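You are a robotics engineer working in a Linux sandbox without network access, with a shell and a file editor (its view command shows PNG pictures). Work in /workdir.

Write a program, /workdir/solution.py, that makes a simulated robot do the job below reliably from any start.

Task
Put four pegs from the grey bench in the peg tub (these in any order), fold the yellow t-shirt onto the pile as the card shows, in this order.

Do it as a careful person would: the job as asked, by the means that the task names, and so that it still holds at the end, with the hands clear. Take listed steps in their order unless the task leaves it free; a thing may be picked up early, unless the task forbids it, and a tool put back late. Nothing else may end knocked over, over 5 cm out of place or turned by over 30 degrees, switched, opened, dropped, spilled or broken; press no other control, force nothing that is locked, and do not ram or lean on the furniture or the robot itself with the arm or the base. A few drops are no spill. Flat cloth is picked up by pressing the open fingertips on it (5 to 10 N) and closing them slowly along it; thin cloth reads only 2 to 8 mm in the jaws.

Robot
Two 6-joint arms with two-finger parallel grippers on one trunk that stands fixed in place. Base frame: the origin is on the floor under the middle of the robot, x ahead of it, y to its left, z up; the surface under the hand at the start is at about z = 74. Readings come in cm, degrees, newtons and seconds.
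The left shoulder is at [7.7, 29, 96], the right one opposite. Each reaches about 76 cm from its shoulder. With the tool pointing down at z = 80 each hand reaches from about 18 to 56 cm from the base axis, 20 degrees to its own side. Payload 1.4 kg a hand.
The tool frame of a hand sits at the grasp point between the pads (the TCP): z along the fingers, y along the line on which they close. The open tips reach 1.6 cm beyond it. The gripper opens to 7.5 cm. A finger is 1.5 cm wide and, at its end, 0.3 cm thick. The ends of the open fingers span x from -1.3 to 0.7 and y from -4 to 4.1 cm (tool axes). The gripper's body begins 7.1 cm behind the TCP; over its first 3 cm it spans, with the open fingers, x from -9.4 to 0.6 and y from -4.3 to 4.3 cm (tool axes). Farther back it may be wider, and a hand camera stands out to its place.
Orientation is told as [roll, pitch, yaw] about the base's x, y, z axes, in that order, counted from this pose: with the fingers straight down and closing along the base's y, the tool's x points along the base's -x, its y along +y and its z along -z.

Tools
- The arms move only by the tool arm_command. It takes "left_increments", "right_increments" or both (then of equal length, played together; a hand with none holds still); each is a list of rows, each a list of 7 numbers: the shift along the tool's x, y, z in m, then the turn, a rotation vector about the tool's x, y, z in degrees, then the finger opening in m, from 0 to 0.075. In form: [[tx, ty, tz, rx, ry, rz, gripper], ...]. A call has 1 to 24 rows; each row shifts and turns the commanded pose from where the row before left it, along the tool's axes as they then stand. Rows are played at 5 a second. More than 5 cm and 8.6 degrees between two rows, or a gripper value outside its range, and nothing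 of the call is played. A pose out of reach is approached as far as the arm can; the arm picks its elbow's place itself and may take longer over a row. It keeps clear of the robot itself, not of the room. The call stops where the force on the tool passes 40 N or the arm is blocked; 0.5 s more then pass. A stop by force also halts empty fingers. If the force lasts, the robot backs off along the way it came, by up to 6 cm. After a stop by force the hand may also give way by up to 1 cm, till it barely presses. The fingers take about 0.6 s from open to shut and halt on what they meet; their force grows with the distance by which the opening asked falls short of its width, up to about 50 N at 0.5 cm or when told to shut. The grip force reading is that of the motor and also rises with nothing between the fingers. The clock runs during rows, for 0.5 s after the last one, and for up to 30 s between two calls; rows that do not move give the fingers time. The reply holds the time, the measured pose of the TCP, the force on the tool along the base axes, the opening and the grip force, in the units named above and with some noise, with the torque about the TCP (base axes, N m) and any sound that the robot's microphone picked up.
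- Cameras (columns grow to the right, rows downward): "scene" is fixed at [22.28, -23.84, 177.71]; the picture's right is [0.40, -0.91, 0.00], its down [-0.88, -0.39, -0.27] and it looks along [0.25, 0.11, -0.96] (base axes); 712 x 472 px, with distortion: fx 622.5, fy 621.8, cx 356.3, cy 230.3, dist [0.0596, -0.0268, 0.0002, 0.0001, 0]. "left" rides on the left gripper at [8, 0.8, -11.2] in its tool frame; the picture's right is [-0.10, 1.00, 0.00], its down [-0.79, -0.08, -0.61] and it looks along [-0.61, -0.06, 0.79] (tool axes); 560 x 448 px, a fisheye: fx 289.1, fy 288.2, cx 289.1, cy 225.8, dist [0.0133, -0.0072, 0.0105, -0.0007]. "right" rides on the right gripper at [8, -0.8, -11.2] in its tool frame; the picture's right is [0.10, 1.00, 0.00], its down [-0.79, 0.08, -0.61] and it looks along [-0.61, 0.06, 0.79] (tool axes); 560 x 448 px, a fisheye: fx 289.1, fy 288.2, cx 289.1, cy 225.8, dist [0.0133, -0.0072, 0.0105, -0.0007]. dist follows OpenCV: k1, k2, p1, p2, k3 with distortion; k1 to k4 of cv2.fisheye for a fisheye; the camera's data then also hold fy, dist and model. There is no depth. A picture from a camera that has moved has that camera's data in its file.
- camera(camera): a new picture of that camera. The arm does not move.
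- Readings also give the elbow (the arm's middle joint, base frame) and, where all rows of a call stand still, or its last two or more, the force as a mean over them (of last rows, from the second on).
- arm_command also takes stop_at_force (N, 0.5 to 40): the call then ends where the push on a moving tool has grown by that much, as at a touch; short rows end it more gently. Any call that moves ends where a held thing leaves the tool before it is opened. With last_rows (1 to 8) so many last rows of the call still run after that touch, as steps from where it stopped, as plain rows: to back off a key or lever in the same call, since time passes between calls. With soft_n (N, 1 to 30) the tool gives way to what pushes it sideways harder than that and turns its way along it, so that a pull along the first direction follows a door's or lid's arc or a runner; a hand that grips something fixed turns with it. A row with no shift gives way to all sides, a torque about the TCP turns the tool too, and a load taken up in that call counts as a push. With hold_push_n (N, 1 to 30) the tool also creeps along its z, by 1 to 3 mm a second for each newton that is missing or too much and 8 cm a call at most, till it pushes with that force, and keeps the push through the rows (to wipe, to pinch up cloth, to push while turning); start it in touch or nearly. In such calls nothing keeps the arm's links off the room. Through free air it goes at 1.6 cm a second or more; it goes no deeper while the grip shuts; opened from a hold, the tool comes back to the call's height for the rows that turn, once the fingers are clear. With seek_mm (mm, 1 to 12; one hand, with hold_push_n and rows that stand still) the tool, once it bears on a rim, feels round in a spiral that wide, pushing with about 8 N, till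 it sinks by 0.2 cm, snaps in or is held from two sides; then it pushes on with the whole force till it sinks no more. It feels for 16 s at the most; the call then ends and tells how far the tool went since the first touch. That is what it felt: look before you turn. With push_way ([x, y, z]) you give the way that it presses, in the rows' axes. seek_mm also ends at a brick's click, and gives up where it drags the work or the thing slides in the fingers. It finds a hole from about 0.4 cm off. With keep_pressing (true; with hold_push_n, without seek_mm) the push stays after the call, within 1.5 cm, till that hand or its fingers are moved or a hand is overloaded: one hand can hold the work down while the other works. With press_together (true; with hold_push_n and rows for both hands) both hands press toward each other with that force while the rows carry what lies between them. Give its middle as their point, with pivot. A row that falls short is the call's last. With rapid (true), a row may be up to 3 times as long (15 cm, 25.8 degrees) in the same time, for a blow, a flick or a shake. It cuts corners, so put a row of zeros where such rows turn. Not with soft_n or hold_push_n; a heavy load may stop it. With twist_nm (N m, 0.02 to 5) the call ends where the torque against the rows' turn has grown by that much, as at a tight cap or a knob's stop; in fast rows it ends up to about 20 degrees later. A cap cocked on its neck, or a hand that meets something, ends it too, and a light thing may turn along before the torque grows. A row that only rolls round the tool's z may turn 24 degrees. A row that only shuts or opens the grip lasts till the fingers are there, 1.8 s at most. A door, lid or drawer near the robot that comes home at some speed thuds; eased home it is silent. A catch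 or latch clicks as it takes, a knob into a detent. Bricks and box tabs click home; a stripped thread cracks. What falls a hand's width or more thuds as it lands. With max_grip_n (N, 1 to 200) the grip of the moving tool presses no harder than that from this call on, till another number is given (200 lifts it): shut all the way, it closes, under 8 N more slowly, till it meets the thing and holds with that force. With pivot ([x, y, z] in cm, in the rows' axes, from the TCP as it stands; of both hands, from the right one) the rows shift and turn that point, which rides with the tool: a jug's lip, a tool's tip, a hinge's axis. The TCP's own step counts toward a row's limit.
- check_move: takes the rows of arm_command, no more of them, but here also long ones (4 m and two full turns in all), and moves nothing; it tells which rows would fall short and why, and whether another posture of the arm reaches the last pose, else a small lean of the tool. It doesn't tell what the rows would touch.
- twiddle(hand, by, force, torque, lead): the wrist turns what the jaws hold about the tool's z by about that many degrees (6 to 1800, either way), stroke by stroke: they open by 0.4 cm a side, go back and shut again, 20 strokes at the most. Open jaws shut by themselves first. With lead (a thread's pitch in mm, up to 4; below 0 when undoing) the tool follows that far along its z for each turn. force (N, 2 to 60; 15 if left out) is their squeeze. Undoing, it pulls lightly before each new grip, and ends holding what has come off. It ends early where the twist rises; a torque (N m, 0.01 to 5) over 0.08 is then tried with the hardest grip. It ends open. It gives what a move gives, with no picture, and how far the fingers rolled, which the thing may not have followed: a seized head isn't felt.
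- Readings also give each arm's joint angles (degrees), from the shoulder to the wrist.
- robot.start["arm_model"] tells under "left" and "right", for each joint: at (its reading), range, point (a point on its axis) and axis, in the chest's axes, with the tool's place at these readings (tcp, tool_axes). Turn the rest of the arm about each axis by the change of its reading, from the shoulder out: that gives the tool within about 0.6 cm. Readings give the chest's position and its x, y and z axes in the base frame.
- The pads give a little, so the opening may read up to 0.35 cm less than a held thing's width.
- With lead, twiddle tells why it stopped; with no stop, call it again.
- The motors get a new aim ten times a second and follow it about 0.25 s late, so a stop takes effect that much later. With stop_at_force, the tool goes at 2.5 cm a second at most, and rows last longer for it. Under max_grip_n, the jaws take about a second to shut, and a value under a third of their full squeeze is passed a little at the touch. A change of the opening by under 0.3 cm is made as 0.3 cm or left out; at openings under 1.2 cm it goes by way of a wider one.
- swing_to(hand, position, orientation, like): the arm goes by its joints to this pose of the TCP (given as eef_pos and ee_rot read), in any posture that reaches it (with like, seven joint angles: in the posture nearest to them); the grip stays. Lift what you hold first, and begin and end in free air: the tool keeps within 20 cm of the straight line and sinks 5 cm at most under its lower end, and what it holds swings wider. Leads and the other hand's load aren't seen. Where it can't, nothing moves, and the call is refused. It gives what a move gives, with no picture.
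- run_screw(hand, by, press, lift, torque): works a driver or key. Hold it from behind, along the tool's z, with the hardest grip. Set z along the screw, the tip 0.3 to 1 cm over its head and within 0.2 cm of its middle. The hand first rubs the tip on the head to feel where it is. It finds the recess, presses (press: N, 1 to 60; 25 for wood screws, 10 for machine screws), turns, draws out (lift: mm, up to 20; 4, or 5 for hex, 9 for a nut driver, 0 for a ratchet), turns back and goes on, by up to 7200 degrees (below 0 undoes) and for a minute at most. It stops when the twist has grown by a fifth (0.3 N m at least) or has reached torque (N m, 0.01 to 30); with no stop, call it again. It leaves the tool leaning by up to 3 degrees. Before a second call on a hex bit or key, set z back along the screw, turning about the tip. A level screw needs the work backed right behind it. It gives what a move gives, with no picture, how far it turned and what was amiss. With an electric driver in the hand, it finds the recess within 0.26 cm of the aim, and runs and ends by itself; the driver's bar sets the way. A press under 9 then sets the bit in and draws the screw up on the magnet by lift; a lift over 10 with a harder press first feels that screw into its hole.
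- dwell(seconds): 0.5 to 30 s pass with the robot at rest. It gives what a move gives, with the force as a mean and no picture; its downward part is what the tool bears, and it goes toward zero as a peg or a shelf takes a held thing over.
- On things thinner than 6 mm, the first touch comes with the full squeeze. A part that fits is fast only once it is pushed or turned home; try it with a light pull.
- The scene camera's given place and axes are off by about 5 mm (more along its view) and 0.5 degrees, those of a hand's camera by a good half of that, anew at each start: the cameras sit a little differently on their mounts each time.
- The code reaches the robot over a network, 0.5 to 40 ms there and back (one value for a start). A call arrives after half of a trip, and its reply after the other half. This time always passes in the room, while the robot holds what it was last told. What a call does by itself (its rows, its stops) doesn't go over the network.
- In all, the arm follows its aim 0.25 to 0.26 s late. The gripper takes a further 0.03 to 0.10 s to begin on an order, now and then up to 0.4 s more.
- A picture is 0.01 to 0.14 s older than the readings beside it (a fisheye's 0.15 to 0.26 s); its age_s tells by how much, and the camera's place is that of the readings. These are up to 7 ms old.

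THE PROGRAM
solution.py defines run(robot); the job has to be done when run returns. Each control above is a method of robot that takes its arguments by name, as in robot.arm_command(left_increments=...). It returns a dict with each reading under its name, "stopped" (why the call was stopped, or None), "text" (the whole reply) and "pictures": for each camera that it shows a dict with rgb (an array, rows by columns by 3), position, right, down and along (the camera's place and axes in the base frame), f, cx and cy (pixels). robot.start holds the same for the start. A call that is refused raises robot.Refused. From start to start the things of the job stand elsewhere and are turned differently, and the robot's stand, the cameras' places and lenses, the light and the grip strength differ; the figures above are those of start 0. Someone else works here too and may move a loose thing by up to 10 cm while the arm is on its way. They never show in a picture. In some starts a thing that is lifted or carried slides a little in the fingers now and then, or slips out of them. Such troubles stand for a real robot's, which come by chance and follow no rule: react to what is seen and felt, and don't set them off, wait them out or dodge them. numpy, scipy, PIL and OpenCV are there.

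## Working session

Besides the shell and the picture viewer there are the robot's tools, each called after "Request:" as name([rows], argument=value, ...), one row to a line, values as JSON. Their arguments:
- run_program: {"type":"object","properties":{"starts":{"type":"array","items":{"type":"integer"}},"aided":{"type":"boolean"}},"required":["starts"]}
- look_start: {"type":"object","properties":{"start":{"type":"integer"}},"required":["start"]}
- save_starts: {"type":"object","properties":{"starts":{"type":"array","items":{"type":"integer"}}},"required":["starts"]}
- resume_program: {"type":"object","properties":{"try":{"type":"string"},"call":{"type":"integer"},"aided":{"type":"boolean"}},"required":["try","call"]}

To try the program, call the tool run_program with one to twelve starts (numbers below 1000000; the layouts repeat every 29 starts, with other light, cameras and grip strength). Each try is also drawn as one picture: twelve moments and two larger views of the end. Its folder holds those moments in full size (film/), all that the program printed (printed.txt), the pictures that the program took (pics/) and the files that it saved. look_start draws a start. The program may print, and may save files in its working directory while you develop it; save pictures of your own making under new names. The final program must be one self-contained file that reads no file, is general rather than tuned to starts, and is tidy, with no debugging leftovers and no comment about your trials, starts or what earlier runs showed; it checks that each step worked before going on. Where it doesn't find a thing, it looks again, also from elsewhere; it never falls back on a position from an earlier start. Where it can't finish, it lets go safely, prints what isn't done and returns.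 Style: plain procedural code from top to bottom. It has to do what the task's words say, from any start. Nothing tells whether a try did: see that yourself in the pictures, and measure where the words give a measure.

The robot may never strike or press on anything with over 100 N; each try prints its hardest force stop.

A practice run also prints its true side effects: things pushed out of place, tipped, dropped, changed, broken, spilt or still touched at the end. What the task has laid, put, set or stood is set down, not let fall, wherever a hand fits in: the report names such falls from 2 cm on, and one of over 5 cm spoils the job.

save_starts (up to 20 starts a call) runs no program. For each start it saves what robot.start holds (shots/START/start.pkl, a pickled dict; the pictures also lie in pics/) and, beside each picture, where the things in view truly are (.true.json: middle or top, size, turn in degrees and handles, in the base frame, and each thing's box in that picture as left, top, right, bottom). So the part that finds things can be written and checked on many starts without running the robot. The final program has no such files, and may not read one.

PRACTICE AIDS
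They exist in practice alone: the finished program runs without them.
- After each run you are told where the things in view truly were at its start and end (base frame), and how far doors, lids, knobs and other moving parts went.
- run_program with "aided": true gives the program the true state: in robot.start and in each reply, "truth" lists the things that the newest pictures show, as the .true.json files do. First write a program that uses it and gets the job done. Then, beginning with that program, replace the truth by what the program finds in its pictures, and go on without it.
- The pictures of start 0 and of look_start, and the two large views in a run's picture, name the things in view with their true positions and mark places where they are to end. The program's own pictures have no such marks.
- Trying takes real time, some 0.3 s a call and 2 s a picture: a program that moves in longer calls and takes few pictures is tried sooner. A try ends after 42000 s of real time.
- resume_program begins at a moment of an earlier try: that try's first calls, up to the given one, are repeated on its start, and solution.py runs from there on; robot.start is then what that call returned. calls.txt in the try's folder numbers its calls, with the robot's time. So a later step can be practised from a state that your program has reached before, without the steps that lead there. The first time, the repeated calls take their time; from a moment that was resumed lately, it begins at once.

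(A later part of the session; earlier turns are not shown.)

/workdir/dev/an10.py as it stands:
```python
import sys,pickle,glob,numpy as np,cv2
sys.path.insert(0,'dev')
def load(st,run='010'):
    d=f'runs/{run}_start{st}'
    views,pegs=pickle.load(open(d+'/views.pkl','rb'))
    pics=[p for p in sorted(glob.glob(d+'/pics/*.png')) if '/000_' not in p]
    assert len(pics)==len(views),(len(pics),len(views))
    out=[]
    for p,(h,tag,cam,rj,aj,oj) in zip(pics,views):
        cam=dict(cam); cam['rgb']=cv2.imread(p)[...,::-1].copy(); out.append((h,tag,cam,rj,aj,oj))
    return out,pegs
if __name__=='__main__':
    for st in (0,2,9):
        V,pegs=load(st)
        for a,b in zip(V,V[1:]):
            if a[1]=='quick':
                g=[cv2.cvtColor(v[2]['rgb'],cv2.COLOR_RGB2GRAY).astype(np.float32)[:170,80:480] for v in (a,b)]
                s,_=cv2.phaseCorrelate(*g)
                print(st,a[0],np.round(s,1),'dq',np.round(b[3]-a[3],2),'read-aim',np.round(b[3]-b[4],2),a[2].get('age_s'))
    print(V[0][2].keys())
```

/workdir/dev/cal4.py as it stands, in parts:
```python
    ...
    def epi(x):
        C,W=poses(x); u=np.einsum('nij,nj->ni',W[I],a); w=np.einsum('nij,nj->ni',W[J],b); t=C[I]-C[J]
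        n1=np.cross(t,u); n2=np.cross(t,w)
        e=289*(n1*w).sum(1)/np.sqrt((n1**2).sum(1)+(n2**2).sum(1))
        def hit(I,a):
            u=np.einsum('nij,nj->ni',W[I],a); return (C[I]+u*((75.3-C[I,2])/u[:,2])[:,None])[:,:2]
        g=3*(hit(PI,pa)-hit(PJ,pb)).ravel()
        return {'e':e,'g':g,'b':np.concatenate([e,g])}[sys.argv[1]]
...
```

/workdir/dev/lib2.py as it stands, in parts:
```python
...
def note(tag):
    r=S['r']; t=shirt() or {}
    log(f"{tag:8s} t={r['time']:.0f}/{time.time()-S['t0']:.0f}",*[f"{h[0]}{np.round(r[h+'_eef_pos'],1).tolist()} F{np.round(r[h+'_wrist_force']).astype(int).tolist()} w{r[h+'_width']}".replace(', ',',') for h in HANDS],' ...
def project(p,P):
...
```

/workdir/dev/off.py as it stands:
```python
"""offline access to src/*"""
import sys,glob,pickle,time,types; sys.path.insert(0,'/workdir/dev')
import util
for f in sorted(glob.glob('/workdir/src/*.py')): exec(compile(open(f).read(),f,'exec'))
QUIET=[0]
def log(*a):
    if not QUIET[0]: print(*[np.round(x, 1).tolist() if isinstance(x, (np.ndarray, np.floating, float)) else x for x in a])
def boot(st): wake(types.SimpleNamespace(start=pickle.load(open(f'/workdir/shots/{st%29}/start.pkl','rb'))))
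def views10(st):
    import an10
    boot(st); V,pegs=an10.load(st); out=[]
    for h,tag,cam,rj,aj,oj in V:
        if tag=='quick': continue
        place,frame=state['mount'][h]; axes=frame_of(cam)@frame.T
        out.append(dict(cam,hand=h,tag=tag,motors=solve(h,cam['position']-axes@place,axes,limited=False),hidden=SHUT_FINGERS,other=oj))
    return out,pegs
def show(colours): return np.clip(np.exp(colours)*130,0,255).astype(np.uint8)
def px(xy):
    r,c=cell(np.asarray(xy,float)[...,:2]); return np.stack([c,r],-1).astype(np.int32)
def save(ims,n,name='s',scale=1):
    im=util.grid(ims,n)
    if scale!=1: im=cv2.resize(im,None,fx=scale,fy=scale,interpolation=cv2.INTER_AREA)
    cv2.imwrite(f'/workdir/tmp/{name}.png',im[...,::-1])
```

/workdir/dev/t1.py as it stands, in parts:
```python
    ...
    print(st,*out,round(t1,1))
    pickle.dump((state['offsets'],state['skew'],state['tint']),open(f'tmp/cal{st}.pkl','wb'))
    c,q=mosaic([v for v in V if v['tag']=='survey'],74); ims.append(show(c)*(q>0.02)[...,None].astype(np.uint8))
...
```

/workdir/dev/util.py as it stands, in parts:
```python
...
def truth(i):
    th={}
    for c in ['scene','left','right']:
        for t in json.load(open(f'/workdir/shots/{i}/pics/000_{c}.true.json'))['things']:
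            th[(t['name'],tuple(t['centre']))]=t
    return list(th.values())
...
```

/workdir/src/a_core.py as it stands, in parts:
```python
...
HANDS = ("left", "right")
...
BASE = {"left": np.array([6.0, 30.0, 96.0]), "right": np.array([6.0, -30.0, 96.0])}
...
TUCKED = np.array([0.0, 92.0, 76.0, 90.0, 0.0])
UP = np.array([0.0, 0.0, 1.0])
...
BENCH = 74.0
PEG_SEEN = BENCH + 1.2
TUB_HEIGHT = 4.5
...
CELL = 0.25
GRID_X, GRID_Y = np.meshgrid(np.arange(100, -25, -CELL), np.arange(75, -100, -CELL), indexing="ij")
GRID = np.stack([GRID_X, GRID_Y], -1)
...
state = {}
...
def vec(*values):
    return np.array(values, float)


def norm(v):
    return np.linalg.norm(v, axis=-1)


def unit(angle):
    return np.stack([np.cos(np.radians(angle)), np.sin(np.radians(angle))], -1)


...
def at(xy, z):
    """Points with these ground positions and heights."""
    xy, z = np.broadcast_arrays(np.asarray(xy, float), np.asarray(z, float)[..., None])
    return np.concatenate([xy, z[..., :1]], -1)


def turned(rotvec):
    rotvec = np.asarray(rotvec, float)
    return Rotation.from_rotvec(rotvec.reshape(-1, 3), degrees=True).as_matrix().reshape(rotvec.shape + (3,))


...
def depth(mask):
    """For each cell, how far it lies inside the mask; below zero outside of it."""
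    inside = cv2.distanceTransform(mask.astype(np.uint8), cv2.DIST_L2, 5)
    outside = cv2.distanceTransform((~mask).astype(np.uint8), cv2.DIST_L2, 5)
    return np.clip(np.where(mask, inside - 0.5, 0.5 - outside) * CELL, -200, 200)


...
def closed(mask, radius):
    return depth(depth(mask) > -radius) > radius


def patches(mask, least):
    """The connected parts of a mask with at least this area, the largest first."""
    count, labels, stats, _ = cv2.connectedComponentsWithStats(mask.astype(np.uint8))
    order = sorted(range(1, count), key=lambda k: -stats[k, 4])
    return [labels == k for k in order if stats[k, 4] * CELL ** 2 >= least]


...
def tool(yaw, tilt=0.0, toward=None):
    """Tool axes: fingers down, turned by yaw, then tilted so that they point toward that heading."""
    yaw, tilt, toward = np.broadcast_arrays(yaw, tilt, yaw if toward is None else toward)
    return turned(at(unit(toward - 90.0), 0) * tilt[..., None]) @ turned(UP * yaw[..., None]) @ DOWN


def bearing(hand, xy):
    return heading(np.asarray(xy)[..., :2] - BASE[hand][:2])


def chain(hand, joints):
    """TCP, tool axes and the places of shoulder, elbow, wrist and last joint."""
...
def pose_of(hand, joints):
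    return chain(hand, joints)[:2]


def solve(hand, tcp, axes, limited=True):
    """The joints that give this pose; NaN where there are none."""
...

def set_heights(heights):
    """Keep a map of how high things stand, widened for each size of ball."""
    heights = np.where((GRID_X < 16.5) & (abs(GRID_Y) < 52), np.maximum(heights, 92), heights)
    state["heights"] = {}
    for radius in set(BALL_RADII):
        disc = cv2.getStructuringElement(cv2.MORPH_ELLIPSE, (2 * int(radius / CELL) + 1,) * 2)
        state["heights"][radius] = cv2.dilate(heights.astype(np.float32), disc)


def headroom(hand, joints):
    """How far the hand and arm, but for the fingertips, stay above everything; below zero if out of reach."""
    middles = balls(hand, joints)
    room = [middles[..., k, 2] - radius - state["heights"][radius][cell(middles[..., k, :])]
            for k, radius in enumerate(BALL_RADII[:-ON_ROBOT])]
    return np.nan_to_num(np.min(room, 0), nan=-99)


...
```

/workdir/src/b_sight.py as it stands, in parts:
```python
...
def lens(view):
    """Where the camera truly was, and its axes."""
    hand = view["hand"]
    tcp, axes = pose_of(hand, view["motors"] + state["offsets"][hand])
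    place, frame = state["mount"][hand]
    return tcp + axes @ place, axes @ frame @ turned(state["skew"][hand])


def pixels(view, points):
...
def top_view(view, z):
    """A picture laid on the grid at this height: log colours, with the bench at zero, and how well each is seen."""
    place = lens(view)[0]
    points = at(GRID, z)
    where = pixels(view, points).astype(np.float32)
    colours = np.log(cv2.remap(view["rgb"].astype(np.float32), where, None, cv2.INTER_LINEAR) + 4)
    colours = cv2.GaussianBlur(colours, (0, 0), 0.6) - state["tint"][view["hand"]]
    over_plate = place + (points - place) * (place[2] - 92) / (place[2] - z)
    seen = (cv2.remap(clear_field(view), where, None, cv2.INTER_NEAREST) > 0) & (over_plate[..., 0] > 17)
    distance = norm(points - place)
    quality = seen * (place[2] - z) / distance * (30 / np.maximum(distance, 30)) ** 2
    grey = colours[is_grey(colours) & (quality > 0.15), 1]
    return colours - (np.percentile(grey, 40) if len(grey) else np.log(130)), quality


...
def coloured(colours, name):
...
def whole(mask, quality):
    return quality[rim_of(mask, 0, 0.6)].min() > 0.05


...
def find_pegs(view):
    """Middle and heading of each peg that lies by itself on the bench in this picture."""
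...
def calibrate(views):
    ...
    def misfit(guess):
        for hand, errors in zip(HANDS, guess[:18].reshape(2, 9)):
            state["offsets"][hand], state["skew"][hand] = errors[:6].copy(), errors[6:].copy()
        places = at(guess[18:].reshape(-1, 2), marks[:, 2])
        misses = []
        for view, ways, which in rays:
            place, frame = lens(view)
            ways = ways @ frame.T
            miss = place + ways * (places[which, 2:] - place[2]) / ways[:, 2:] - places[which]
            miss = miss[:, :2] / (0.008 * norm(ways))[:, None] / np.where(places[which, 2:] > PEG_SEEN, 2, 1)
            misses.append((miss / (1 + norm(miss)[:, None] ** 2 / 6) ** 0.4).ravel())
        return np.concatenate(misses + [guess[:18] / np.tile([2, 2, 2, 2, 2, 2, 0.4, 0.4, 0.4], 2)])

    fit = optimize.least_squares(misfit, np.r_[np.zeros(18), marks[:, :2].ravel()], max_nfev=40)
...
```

View /workdir/tmp/s.png

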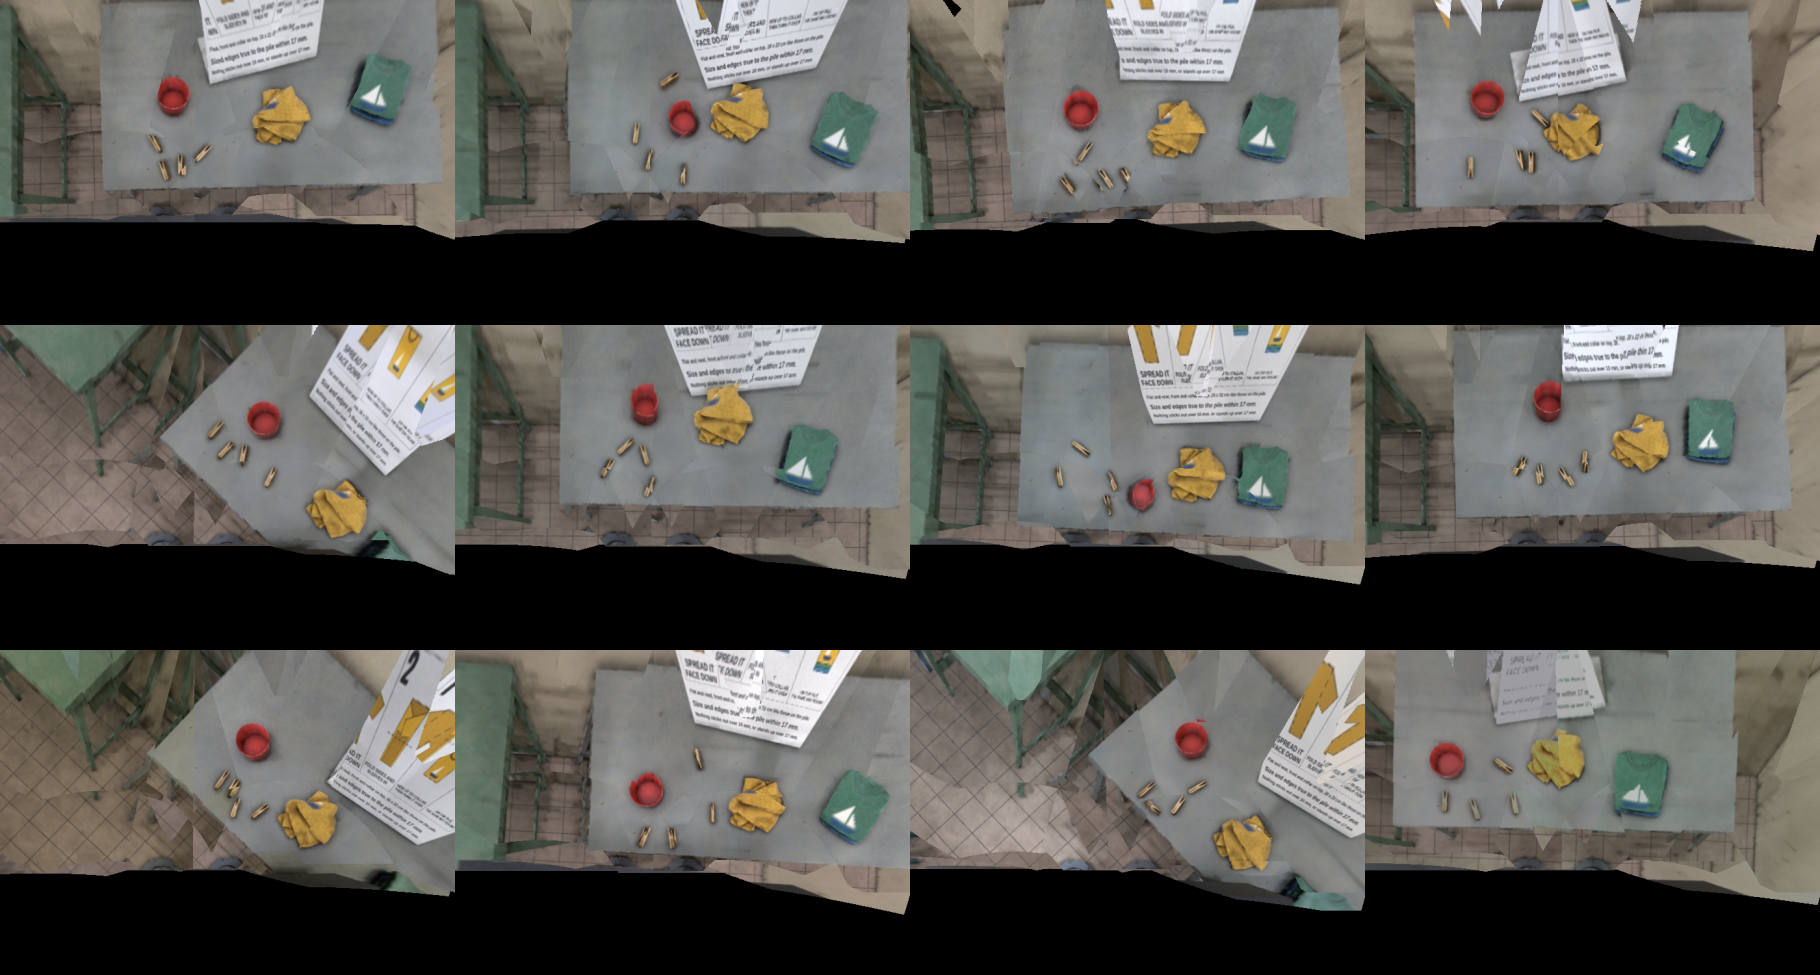

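```bash
cd /workdir; python3 - <<'E'
s=open('/workdir/src/b_sight.py').read()
s=s.replace("""(over_plate[..., 0] > 17)
""","""~on_plate(over_plate, 1)
""")
open('/workdir/src/b_sight.py','w').write(s)
s=open('/workdir/src/a_core.py').read()
s=s.replace('''def set_heights(heights):''','''def on_plate(points, margin=0):
    """Whether these places are over the robot's own top plate."""
    return (points[..., 0] < 16.5 + margin) & (abs(points[..., 1]) < 52 + margin)


def set_heights(heights):''').replace("(GRID_X < 16.5) & (abs(GRID_Y) < 52)","on_plate(GRID)")
open('/workdir/src/a_core.py','w').write(s)
E
cat > dev/t2.py <<'E'
from off import *
import an10
D={}
for st in (0,1,2,3,4,5,9,12,16,21,27,28):
    V,pegs=views10(st); P=np.array([p['centre'][:2] for p in pegs])
    state['offsets'],state['skew'],state['tint']=pickle.load(open(f'tmp/cal{st}.pkl','rb'))
    raw=[v for v in an10.load(st)[0] if v[1]!='quick']; last={}; rows=[]
    for v,r in zip(V,raw):
        h=v['hand']; place,frame=lens(v); obs=[]
        for m,a in find_pegs(v):
            k=norm(P-m).argmin()
            if norm(P[k]-m)<3.5: obs.append((k,(at(m,PEG_SEEN)-place)@frame))
        c,q=top_view(v,78.2); g=patches(coloured(c,'green')&(q>0),150); sail=None
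        for p in g[:3]:
            inner=ndimage.binary_fill_holes(closed(p,3))&(depth(p)<0)&(c[...,0]>0.15)
            if 18<inner.sum()*CELL**2<60 and whole(inner,q): sail=(at(GRID[inner].mean(0),78.2)-place)@frame
        rows.append(dict(h=h,tag=v['tag'],motors=v['motors'],aim=r[4],prev=last.get(h,r[4]),obs=obs,sail=sail)); last[h]=r[4]
    D[st]=rows,P,dict(state['mount'])
    print(st,sum(len(r['obs']) for r in rows),sum(r['sail'] is not None for r in rows),end='; ')
pickle.dump(D,open('tmp/obs10.pkl','wb'))
E
python3 dev/t2.py
cat > dev/t3.py <<'E'
from off import *
D=pickle.load(open('tmp/obs10.pkl','rb')); boot(0)
def torques(h,q):
    tcp,axes,(sh,el,wr,la)=chain(h,q); com=la+axes[...,2]*6; side=at(unit(q[...,0]+90),0); link=(la-wr)/7.41
    def tq(o,ax,ms): return sum(m*(np.cross(p-o,-UP)*ax).sum(-1) for p,m in ms)/100
    swing=np.cross(side,link)
    return np.stack([0*q[...,0],tq(sh,side,[((sh+el)/2,1.5),((el+wr)/2,1),(wr,.4),(com,1.2)]),tq(el,side,[((el+wr)/2,1),(wr,.4),(com,1.2)]),tq(wr,side,[(com,1.2)]),tq(la,link,[(com,1.2)]),0*q[...,0]],-1)
def data(st,h):
    rows,P,mount=D[st]; R=[(r,k,w) for r in rows if r['h']==h for k,w in r['obs']]
    q=np.array([r['motors'] for r,k,w in R]); return dict(q=q,tq=torques(h,q),sg=np.sign(np.round((np.array([r['aim']-r['prev'] for r,k,w in R]))/2)),lag=np.array([r['aim']-r['motors'] for r,k,w in R]),w=np.array([w for r,k,w in R]),P=P[[k for r,k,w in R]],m=mount[h],h=h,st=st)
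S=[data(st,h) for st in D for h in HANDS]
def res(d,x,g):
    q=d['q']+x[:6]+d['tq']*g[:6]-d['sg']*g[6:12]
    tcp,axes=pose_of(d['h'],q); place=tcp+axes@(d['m'][0]+x[9:12]); w=d['w']*[1+x[12]/100,1+x[12]/100,1]
    w=np.einsum('nij,nj->ni',axes@d['m'][1]@turned(x[6:9]),w)
    return (place+w*((PEG_SEEN+g[12]-place[:,2])/w[:,2])[:,None])[:,:2]-d['P']
pr=np.array([3]*6+[.3]*3+[.2]*3+[.3])
def fit(d,g,x=None):
    x=np.zeros(13) if x is None else x
    for it in range(5):
        r=res(d,x,g); W=np.repeat(1/np.sqrt(1+(norm(r)/(0.4 if it else 5))**2)/0.15,2); r=r.ravel()
        J=np.stack([(res(d,x+0.01*e,g).ravel()-r)/0.01 for e in np.eye(13)],1)*W[:,None]
        x=x-np.linalg.solve(J.T@J+np.diag(pr**-2.),J.T@(r*W)+x/pr**2)
    return x,np.r_[res(d,x,g).ravel()*W,x/pr]
if __name__=='__main__':
  for name,free in (('none',[12]),('grav',[1,2,3,4,12]),('lash',[6,7,8,9,10,11,12]),('both',[1,2,3,4,6,7,8,9,10,11,12])):
    def f(y):
        g=np.zeros(13); g[free]=y; return np.concatenate([fit(d,g)[1] for d in S])
    y=optimize.least_squares(f,np.zeros(len(free))+.01,max_nfev=6,diff_step=None).x; g=np.zeros(13); g[free]=y
    X=[fit(d,g)[0] for d in S]; e=np.concatenate([norm(res(d,x,g)) for d,x in zip(S,X)])
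    print(name,g.round(2),np.percentile(e,[50,90]).round(3),(f(y)**2).sum().round(),'\n mean',np.mean(X,0).round(2),'\n sd',np.std(X,0).round(2))
  for d,x in zip(S,X):
    q=solve(d['h'],at(BASE[d['h']][:2]+[36,0],76),tool(0.)); q0=solve(d['h'],at(BASE[d['h']][:2]+[28,0],97),tool(0.))
    print(d['st'],d['h'][0],x[:6].round(1),*[(pose_of(d['h'],u+x[:6]+torques(d['h'],u)*g[:6])[0]-pose_of(d['h'],u)[0]).round(1) for u in (q,q0)])
E
python3 dev/t3.py
```

```text
0 61 3; 1 55 2; 2 60 2; 3 37 4; 4 73 0; 5 67 3; 9 60 2; 12 60 5; 16 46 0; 21 47 2; 27 64 1; 28 41 2; none [ 0.   0.   0.   0.   0.   0.   0.   0.   0.   0.   0.   0.  -0.3] [0.176 0.501] 1421.0 
 mean [ 0.1   1.36 -0.82  0.43  0.24  0.49 -0.26  0.06  0.06  0.16 -0.01 -0.2
  0.17] 
 sd [1.55 1.07 1.18 2.23 1.3  1.98 0.47 0.16 0.11 0.31 0.09 0.21 0.19]
grav [ 0.    0.37  0.18  0.23  0.01  0.    0.    0.    0.    0.    0.    0.
 -0.44] [0.167 0.503] 1351.0 
 mean [ 0.09  0.67 -0.37  0.13  0.23  0.49 -0.1   0.06  0.05  0.08 -0.   -0.13
  0.14] 
 sd [1.54 1.16 1.24 2.33 1.3  1.98 0.47 0.16 0.1  0.31 0.09 0.21 0.19]
lash [ 0.    0.    0.    0.    0.    0.    0.06  0.08  0.04  0.02 -0.    0.01
 -0.76] [0.162 0.502] 1348.0 
 mean [ 0.12  1.71 -0.63  0.16  0.25  0.51 -0.21  0.04  0.03  0.11  0.01 -0.11
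  0.13] 
 sd [1.51 1.11 1.2  2.25 1.29 1.98 0.46 0.15 0.1  0.31 0.08 0.21 0.18]
both [ 0.    0.46  0.17  0.55  0.01  0.    0.06  0.08  0.03  0.01 -0.01  0.02
 -0.49] [0.162 0.509] 1311.0 
 mean [ 0.11  0.69 -0.54  0.26  0.23  0.5  -0.12  0.03  0.03  0.05  0.01 -0.09
  0.11] 
 sd [1.53 1.14 1.19 2.28 1.3  1.99 0.47 0.15 0.1  0.31 0.08 0.2  0.18]
0 l [-0.1  0.6 -0.2 -1.5  0.1 -2.3] [ 0.4 -0.3 -0.7] [ 0.7 -0.3 -0.5]
0 r [ 1.4  0.4 -0.7 -2.4  1.   1.9] [ 1.2  0.8 -0.5] [ 1.3  0.6 -0.3]
1 l [ 1.8  3.4 -4.8  5.4  0.4  0.7] [-0.4  1.1 -0.6] [-0.1  0.8  0.4]
1 r [-1.3 -0.4  0.7 -0.6 -2.5 -3.2] [-0.3 -0.3 -0.3] [-0.1 -0.2 -0.3]
2 l [ 5.2  3.8 -2.5  5.5  2.3  2.7] [-2.3  2.6 -1.3] [-1.2  2.  -0.5]
2 r [-0.5  0.5  0.  -0.7 -0.9  2. ] [-0.1  0.1 -0.7] [ 0.3  0.2 -0.5]
3 l [ 1.1  0.7 -0.6  1.   1.5  2.1] [-0.5  0.4 -0.4] [-0.2  0.3 -0.2]
3 r [ 0.8  0.8 -1.2 -0.8  0.8 -4.3] [ 0.7 -0.1 -0.5] [ 0.8 -0.2 -0.2]
4 l [-0.6  0.3 -0.6  0.3 -2.   1.7] [ 0.   0.3 -0.2] [ 0.1  0.4 -0. ]
4 r [ 0.3 -0.1  0.1 -0.3  1.8  4.1] [-0.1  0.  -0.3] [ 0.1 -0.  -0.2]
5 l [-0.4  0.2  0.1 -0.9 -1.   2.5] [ 0.   0.3 -0.5] [ 0.3  0.3 -0.4]
5 r [-0.8 -0.2  0.2  1.4  1.  -0.7] [-0.9 -0.8 -0.1] [-0.7 -0.7 -0.1]
9 l [-0.3  0.2 -0.5 -1.9  1.1 -1. ] [ 0.8 -0.6 -0.4] [ 1.  -0.5 -0.2]
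9 r [-3.   1.3 -0.6  2.6 -2.1  1.4] [-1.3 -1.1 -0.6] [-0.8 -0.7 -0.3]
12 l [ 1.2  1.6 -1.6  1.1  1.7  0.7] [-0.2  0.3 -0.7] [ 0.2  0.2 -0.2]
12 r [ 0.2  0.1 -0.2 -1.6 -1.1 -1. ] [ 0.5  0.4 -0.5] [ 0.7  0.4 -0.3]
16 l [ 1.6  0.9 -1.4  3.3  1.1  1.7] [-0.9  0.8 -0.2] [-0.8  0.6  0.2]
16 r [-0.4 -0.7  1.2 -1.5 -0.7  1. ] [-0.1  0.  -0.3] [ 0.1  0.1 -0.4]
21 l [-0.7  0.7  0.  -4.3  0.3  2.6] [ 1.4 -0.4 -1. ] [ 1.8 -0.3 -0.8]
21 r [-2.2  2.5 -0.5  0.1 -0.7 -1.4] [-0.8 -1.2 -1.6] [ 0.2 -1.  -1.1]
27 l [ 0.1 -0.3  0.3 -0.8  1.   0.5] [-0.  -0.2 -0.3] [ 0.2 -0.2 -0.2]
27 r [ 0.1  1.  -0.9  2.1  1.2  1.2] [-0.8 -0.2 -0.4] [-0.5 -0.2 -0.1]
28 l [-0.3 -0.9  0.8 -0.8 -0.4  0.1] [-0.1 -0.1 -0. ] [-0.  -0.  -0.1]
28 r [-0.9  0.3  0.   1.7  1.3 -1. ] [-1.1 -1.  -0.3] [-0.8 -0.9 -0.2]
```

```bash
cd /workdir; cat > dev/t4.py <<'E'
from t3 import *
def sagq(q):
    reach=26.4*np.sin(np.radians(q[...,1]))
    return reach
g=np.zeros(13); g[[1,2,3,12]]=.4,.18,.3,-.44
REF={(d['st'],d['h']):fit(d,g)[0] for d in S}
def selfcal(st,g,tcp_sd,skew,useSail,jsd=2.5,pos=0):
    rows,P,mount=D[st]; dd=[d for d in S if d['st']==st]
    ks=[np.array([k for r in rows if r['h']==d['h'] for k,w in r['obs']]) for d in dd]
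    sl=[[r for r in rows if r['h']==d['h'] and r['sail'] is not None] for d in dd]
    sd=[dict(d,q=np.array([r['motors'] for r in s]),tq=torques(d['h'],np.array([r['motors'] for r in s])),sg=0,w=np.array([r['sail'] for r in s])) if s else None for d,s in zip(dd,sl)]
    q0=[solve(d['h'],at(BASE[d['h']][:2]+[32,0],85),tool(0.)) for d in dd]
    prior=np.array([jsd]*6+list(skew)+[pos+1e-3]*3+[1e-3])
    def f(y):
        out=[]; L=y[26:34].reshape(4,2)
        for i,d in enumerate(dd):
            x=y[13*i:13*i+13]; r=res(dict(d,P=L[ks[i]]),x,g)/(0.007*norm(d['w']))[:,None]
            out+=[(r/(1+norm(r)[:,None]**2/6)**0.4).ravel(),x/prior,(pose_of(d['h'],q0[i]+x[:6])[0]-pose_of(d['h'],q0[i])[0])/tcp_sd]
            if useSail and sd[i]:
                g2=g.copy(); g2[12]=3; out.append((res(dict(sd[i],P=y[34:]),x,g2)/(0.007*norm(sd[i]['w']))[:,None]).ravel())
        return np.concatenate(out)
    y=optimize.least_squares(f,np.r_[np.zeros(26),P.ravel(),45,-55],x_scale='jac',max_nfev=30).x
    return {d['h']:y[13*i:13*i+13] for i,d in enumerate(dd)}
W=np.array([[35,0],[45,-10],[45,10],[30,-15],[30,15]])
for name,gg,a in (('base',np.r_[np.zeros(12),0],(99,[.4,.4,.4],0)),('z',np.r_[np.zeros(12),-.35],(99,[.4,.4,.4],0)),('z+tcp',np.r_[np.zeros(12),-.35],(.7,[.5,.2,.2],0)),('z.2+tcp',np.r_[np.zeros(12),-.2],(.7,[.5,.2,.2],0)),('grav+tcp',g,(.7,[.5,.2,.2],0)),('grav+tcp+sail',g,(.7,[.5,.2,.2],1)),('grav+tcp+pos',g,(.7,[.5,.2,.2],0,2.5,.2))):
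    E=[];R=[]
    for st in D:
        X=selfcal(st,gg,*a); e={}
        for h in HANDS:
            q=solve(h,at(W,76),tool(bearing(h,W))); x=REF[st,h]
            t0,a0=pose_of(h,q+x[:6]+torques(h,q)*g[:6]); t1,a1=pose_of(h,q+X[h][:6]+torques(h,q)*gg[:6]); e[h]=t1-t0
            R+=list(np.degrees(Rotation.from_matrix(a1@a0.transpose(0,2,1)).magnitude()))
        E.append([norm(e['left'][:,:2]).mean(),norm(e['right'][:,:2]).mean(),norm((e['left']-e['right'])[:,:2]).max(),e['left'][:,2].mean(),e['right'][:,2].mean()])
    E=np.array(E); print(name,'mean',E.mean(0).round(2),'sd z',E[:,3:].std().round(2),'max',abs(E).max(0).round(2),'rot',np.percentile(R,[50,100]).round(1))
E
python3 dev/t4.py
```

```text
numpy/linalg/_linalg.py:2431: RuntimeWarning: invalid value encountered in det
  r = _umath_linalg.det(a, signature=signature)
Traceback (most recent call last):
  File "/workdir/dev/t4.py", line 32, in <module>
    R+=list(np.degrees(Rotation.from_matrix(a1@a0.transpose(0,2,1)).magnitude()))
                       ~~~~~~~~~~~~~~~~~~~~^^^^^^^^^^^^^^^^^^^^^^^^
  File "scipy/spatial/transform/_rotation.pyx", line 1159, in scipy.spatial.transform._rotation.Rotation.from_matrix
numpy.linalg.LinAlgError: SVD did not converge
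```

```bash
cd /workdir; sed -i 's/q=solve(h,at(W,76),tool(bearing(h,W)))/q=solve(h,at(W,76),tool(bearing(h,W),25),False)/' dev/t4.py; python3 dev/t4.py
```

```text
base mean [1.11 1.12 0.85 0.19 0.05] sd z 0.27 max [1.8  2.27 1.57 0.86 0.6 ] rot [1.4 3.8]
z mean [ 1.12  1.1   0.81 -0.07 -0.19] sd z 0.26 max [1.8  2.36 1.6  0.6  0.89] rot [1.4 3.9]
z+tcp mean [ 0.82  0.81  0.74 -0.06 -0.18] sd z 0.23 max [1.48 1.89 1.44 0.44 0.88] rot [1.2 3.5]
z.2+tcp mean [ 0.81  0.82  0.76  0.04 -0.09] sd z 0.23 max [1.47 1.84 1.45 0.54 0.77] rot [1.1 3.5]
grav+tcp mean [ 0.89  0.83  0.72 -0.08 -0.18] sd z 0.23 max [1.51 1.94 1.51 0.39 0.93] rot [1.2 3.4]
grav+tcp+sail mean [ 0.91  0.88  0.78  0.01 -0.12] sd z 0.26 max [1.51 1.94 1.58 0.39 0.93] rot [1.1 3.4]
grav+tcp+pos mean [ 0.89  0.81  0.69 -0.07 -0.14] sd z 0.19 max [1.63 1.82 1.64 0.33 0.69] rot [1.2 3. ]
```

```bash
cd /workdir; python3 - <<'E'
s=open('/workdir/src/a_core.py').read()
s=s.replace("PEG_SEEN = BENCH + 1.2","PEG_SEEN = BENCH + 1.0")
open('/workdir/src/a_core.py','w').write(s)
s=open('/workdir/src/b_sight.py').read()
s=s.replace("""np.where(places[which, 2:] > PEG_SEEN, 2, 1)""","""np.where(places[which, 2:] > PEG_SEEN, 3, 1)""")
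s=s.replace("""        return np.concatenate(misses + [guess[:18] / np.tile([2, 2, 2, 2, 2, 2, 0.4, 0.4, 0.4], 2)])
""","""        usual = np.r_[0, TUCKED]
        misses += [(pose_of(hand, usual + state["offsets"][hand])[0] - pose_of(hand, usual)[0]) / 0.7 for hand in HANDS]
        return np.concatenate(misses + [guess[:18] / np.tile([2.5] * 6 + [0.5, 0.2, 0.2], 2)])
""")
open('/workdir/src/b_sight.py','w').write(s)
E
cat > dev/t5.py <<'E'
from off import *
boot(0); set_heights(GRID_X*0+74)
for z in (75.8,77,79):
  for roll in (0,90):
    o=[]
    for r in range(52,76,2):
        t=np.arange(0,91,1.); q=solve('left',vec(6+r,30,z),tool(0.+roll,t,0.)); ok=~np.isnan(q[:,0])
        k=ok.argmax(); o.append(f"{r}:{t[k]:.0f}/{headroom('left',q[k]):.1f}" if ok.any() else f'{r}:-')
    print(z,roll,*o)
for st in range(29):
    T=util.truth(st); tub=[t for t in T if t['name']=='peg tub']; P=np.array([t['centre'][:2] for t in T if t['name']=='peg'])
    tub=np.array(tub[0]['centre'][:2]) if tub else vec(0,0)
    print(st,tub.round(),[int(norm(tub-BASE[h][:2])) for h in HANDS],[norm(P-BASE[h][:2]).astype(int).tolist() for h in HANDS])
E
python3 dev/t5.py
```

```text
75.8 0 52:8/3.0 54:12/3.0 56:17/3.1 58:22/3.1 60:27/3.2 62:31/3.1 64:36/3.1 66:42/2.9 68:47/1.6 70:53/0.2 72:61/-1.8 74:70/-4.0
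75.8 90 52:0/2.8 54:2/2.7 56:7/2.5 58:12/2.2 60:17/1.9 62:22/1.6 64:27/1.3 66:32/1.0 68:38/0.6 70:45/0.2 72:52/-0.3 74:64/-1.1
77 0 52:8/4.2 54:13/4.3 56:17/4.3 58:22/4.3 60:27/4.4 62:32/4.3 64:36/4.3 66:42/4.1 68:47/2.8 70:53/1.4 72:60/-0.4 74:69/-2.6
77 90 52:0/4.0 54:3/3.9 56:7/3.7 58:12/3.4 60:17/3.1 62:22/2.8 64:27/2.5 66:32/2.2 68:38/1.8 70:44/1.4 72:52/0.9 74:62/0.2
79 0 52:9/6.2 54:13/6.3 56:18/6.3 58:23/6.3 60:27/6.4 62:32/6.3 64:37/6.3 66:42/6.1 68:47/4.8 70:53/3.4 72:60/1.6 74:68/-0.4
79 90 52:0/6.0 54:3/5.9 56:8/5.6 58:13/5.4 60:17/5.1 62:22/4.8 64:27/4.5 66:32/4.2 68:38/3.8 70:44/3.4 72:51/2.9 74:61/2.3
0 [60.  7.] [58, 65] [[47, 38, 40, 33], [42, 44, 57, 48]]
1 [ 53. -13.] [63, 49] [[72, 44, 50, 49], [66, 44, 31, 55]]
2 [55.  8.] [53, 62] [[45, 30, 39, 42], [33, 49, 39, 51]]
3 [60. 28.] [54, 79] [[30, 36, 37, 52], [70, 54, 51, 60]]
4 [ 61. -28.] [79, 55] [[65, 62, 65, 68], [44, 48, 56, 34]]
5 [67.  2.] [66, 69] [[40, 51, 44, 51], [61, 54, 44, 61]]
6 [69. 16.] [64, 77] [[34, 28, 44, 48], [61, 67, 80, 57]]
7 [45. 29.] [38, 70] [[18, 19, 36, 39], [55, 65, 51, 44]]
8 [47. 24.] [41, 67] [[31, 24, 36, 46], [53, 57, 45, 57]]
9 [ 35. -13.] [51, 33] [[46, 36, 39, 49], [44, 60, 38, 62]]
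10 [38. 17.] [34, 57] [[33, 47, 46, 19], [44, 38, 50, 51]]
11 [55. 13.] [51, 65] [[35, 37, 21, 27], [70, 57, 66, 54]]
12 [68.  4.] [67, 70] [[48, 57, 42, 42], [44, 45, 51, 59]]
13 [53. 20.] [48, 68] [[49, 34, 25, 28], [50, 62, 58, 45]]
14 [63. 18.] [58, 74] [[34, 23, 37, 51], [44, 58, 56, 57]]
15 [61. 19.] [55, 73] [[44, 38, 57, 40], [48, 64, 51, 61]]
16 [ 62. -24.] [78, 56] [[59, 63, 60, 56], [47, 31, 42, 35]]
17 [49. -4.] [54, 50] [[56, 32, 44, 42], [70, 50, 57, 64]]
18 [59. 19.] [54, 71] [[37, 34, 42, 41], [64, 58, 44, 73]]
19 [49.  1.] [52, 53] [[46, 33, 30, 36], [67, 62, 53, 47]]
20 [56.  3.] [56, 60] [[51, 41, 47, 31], [79, 56, 69, 67]]
21 [44.  3.] [47, 50] [[69, 61, 33, 42], [54, 33, 40, 31]]
22 [42.  1.] [45, 47] [[30, 44, 34, 51], [46, 31, 59, 57]]
23 [44. 16.] [40, 59] [[56, 24, 33, 35], [55, 58, 48, 67]]
24 [56. 18.] [51, 69] [[40, 34, 43, 35], [60, 65, 52, 53]]
25 [64. 15.] [60, 73] [[35, 47, 28, 43], [57, 49, 64, 57]]
26 [61.  7.] [59, 66] [[33, 34, 44, 44], [61, 57, 71, 60]]
27 [ 65. -31.] [84, 59] [[66, 76, 57, 60], [35, 43, 37, 44]]
28 [55. 43.] [50, 87] [[48, 35, 37, 31], [72, 59, 82, 70]]
```

```bash
cd /workdir
cat > dev/t6.py <<'E'
from off import *
import an10
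ims=[]
for st,k in ((0,3),(16,0),(2,3),(9,3)):
    V,_=views10(st); state['offsets'],state['skew'],state['tint']=pickle.load(open(f'tmp/cal{st}.pkl','rb'))
    T=[t for t in util.truth(st) if t['name'].startswith('yellow')][0]; c=vec(*T['centre'][:2])
    v=max([v for v in V],key=lambda v:top_view(v,77)[1][depth(norm(GRID-c)<1)>-11].min())
    X,Y=np.meshgrid(np.arange(15,-15,-.07),np.arange(15,-15,-.07),indexing='ij'); w=pixels(v,at(np.stack([X,Y],-1)+c,76.5)).astype(np.float32)
    im=cv2.remap(v['rgb'],w,None,cv2.INTER_CUBIC)
    for i,p in enumerate(T['own_corners']+[T['neck']]):
        u=(int((15-(p[1]-c[1]))/.07),int((15-(p[0]-c[0]))/.07)); cv2.circle(im,u,5,(255,0,0),2); cv2.putText(im,f"{'HHSSN'[i]}{p[2]-74:.0f}",u,0,0.6,(255,255,255),2)
    ims.append(im)
print(T)
save(ims,4)
E
python3 dev/t6.py
```

```text
{'name': 'yellow t-shirt', 'centre': [44.8, -33.7, 76.2], 'corners': [[53.6, -26.8, 75.0], [35.4, -24.9, 74.5], [35.2, -39.4, 75.5], [48.7, -42.4, 75.6]], 'top_z': 80.5, 'own_corners': [[41.0, -37.7, 74.3], [45.0, -33.0, 74.2], [50.2, -38.2, 74.1], [36.5, -24.6, 74.2]], 'lies_open': 0.22, 'neck': [47.8, -28.7, 74.2], 'box': [116, 112, 267, 254]}
```

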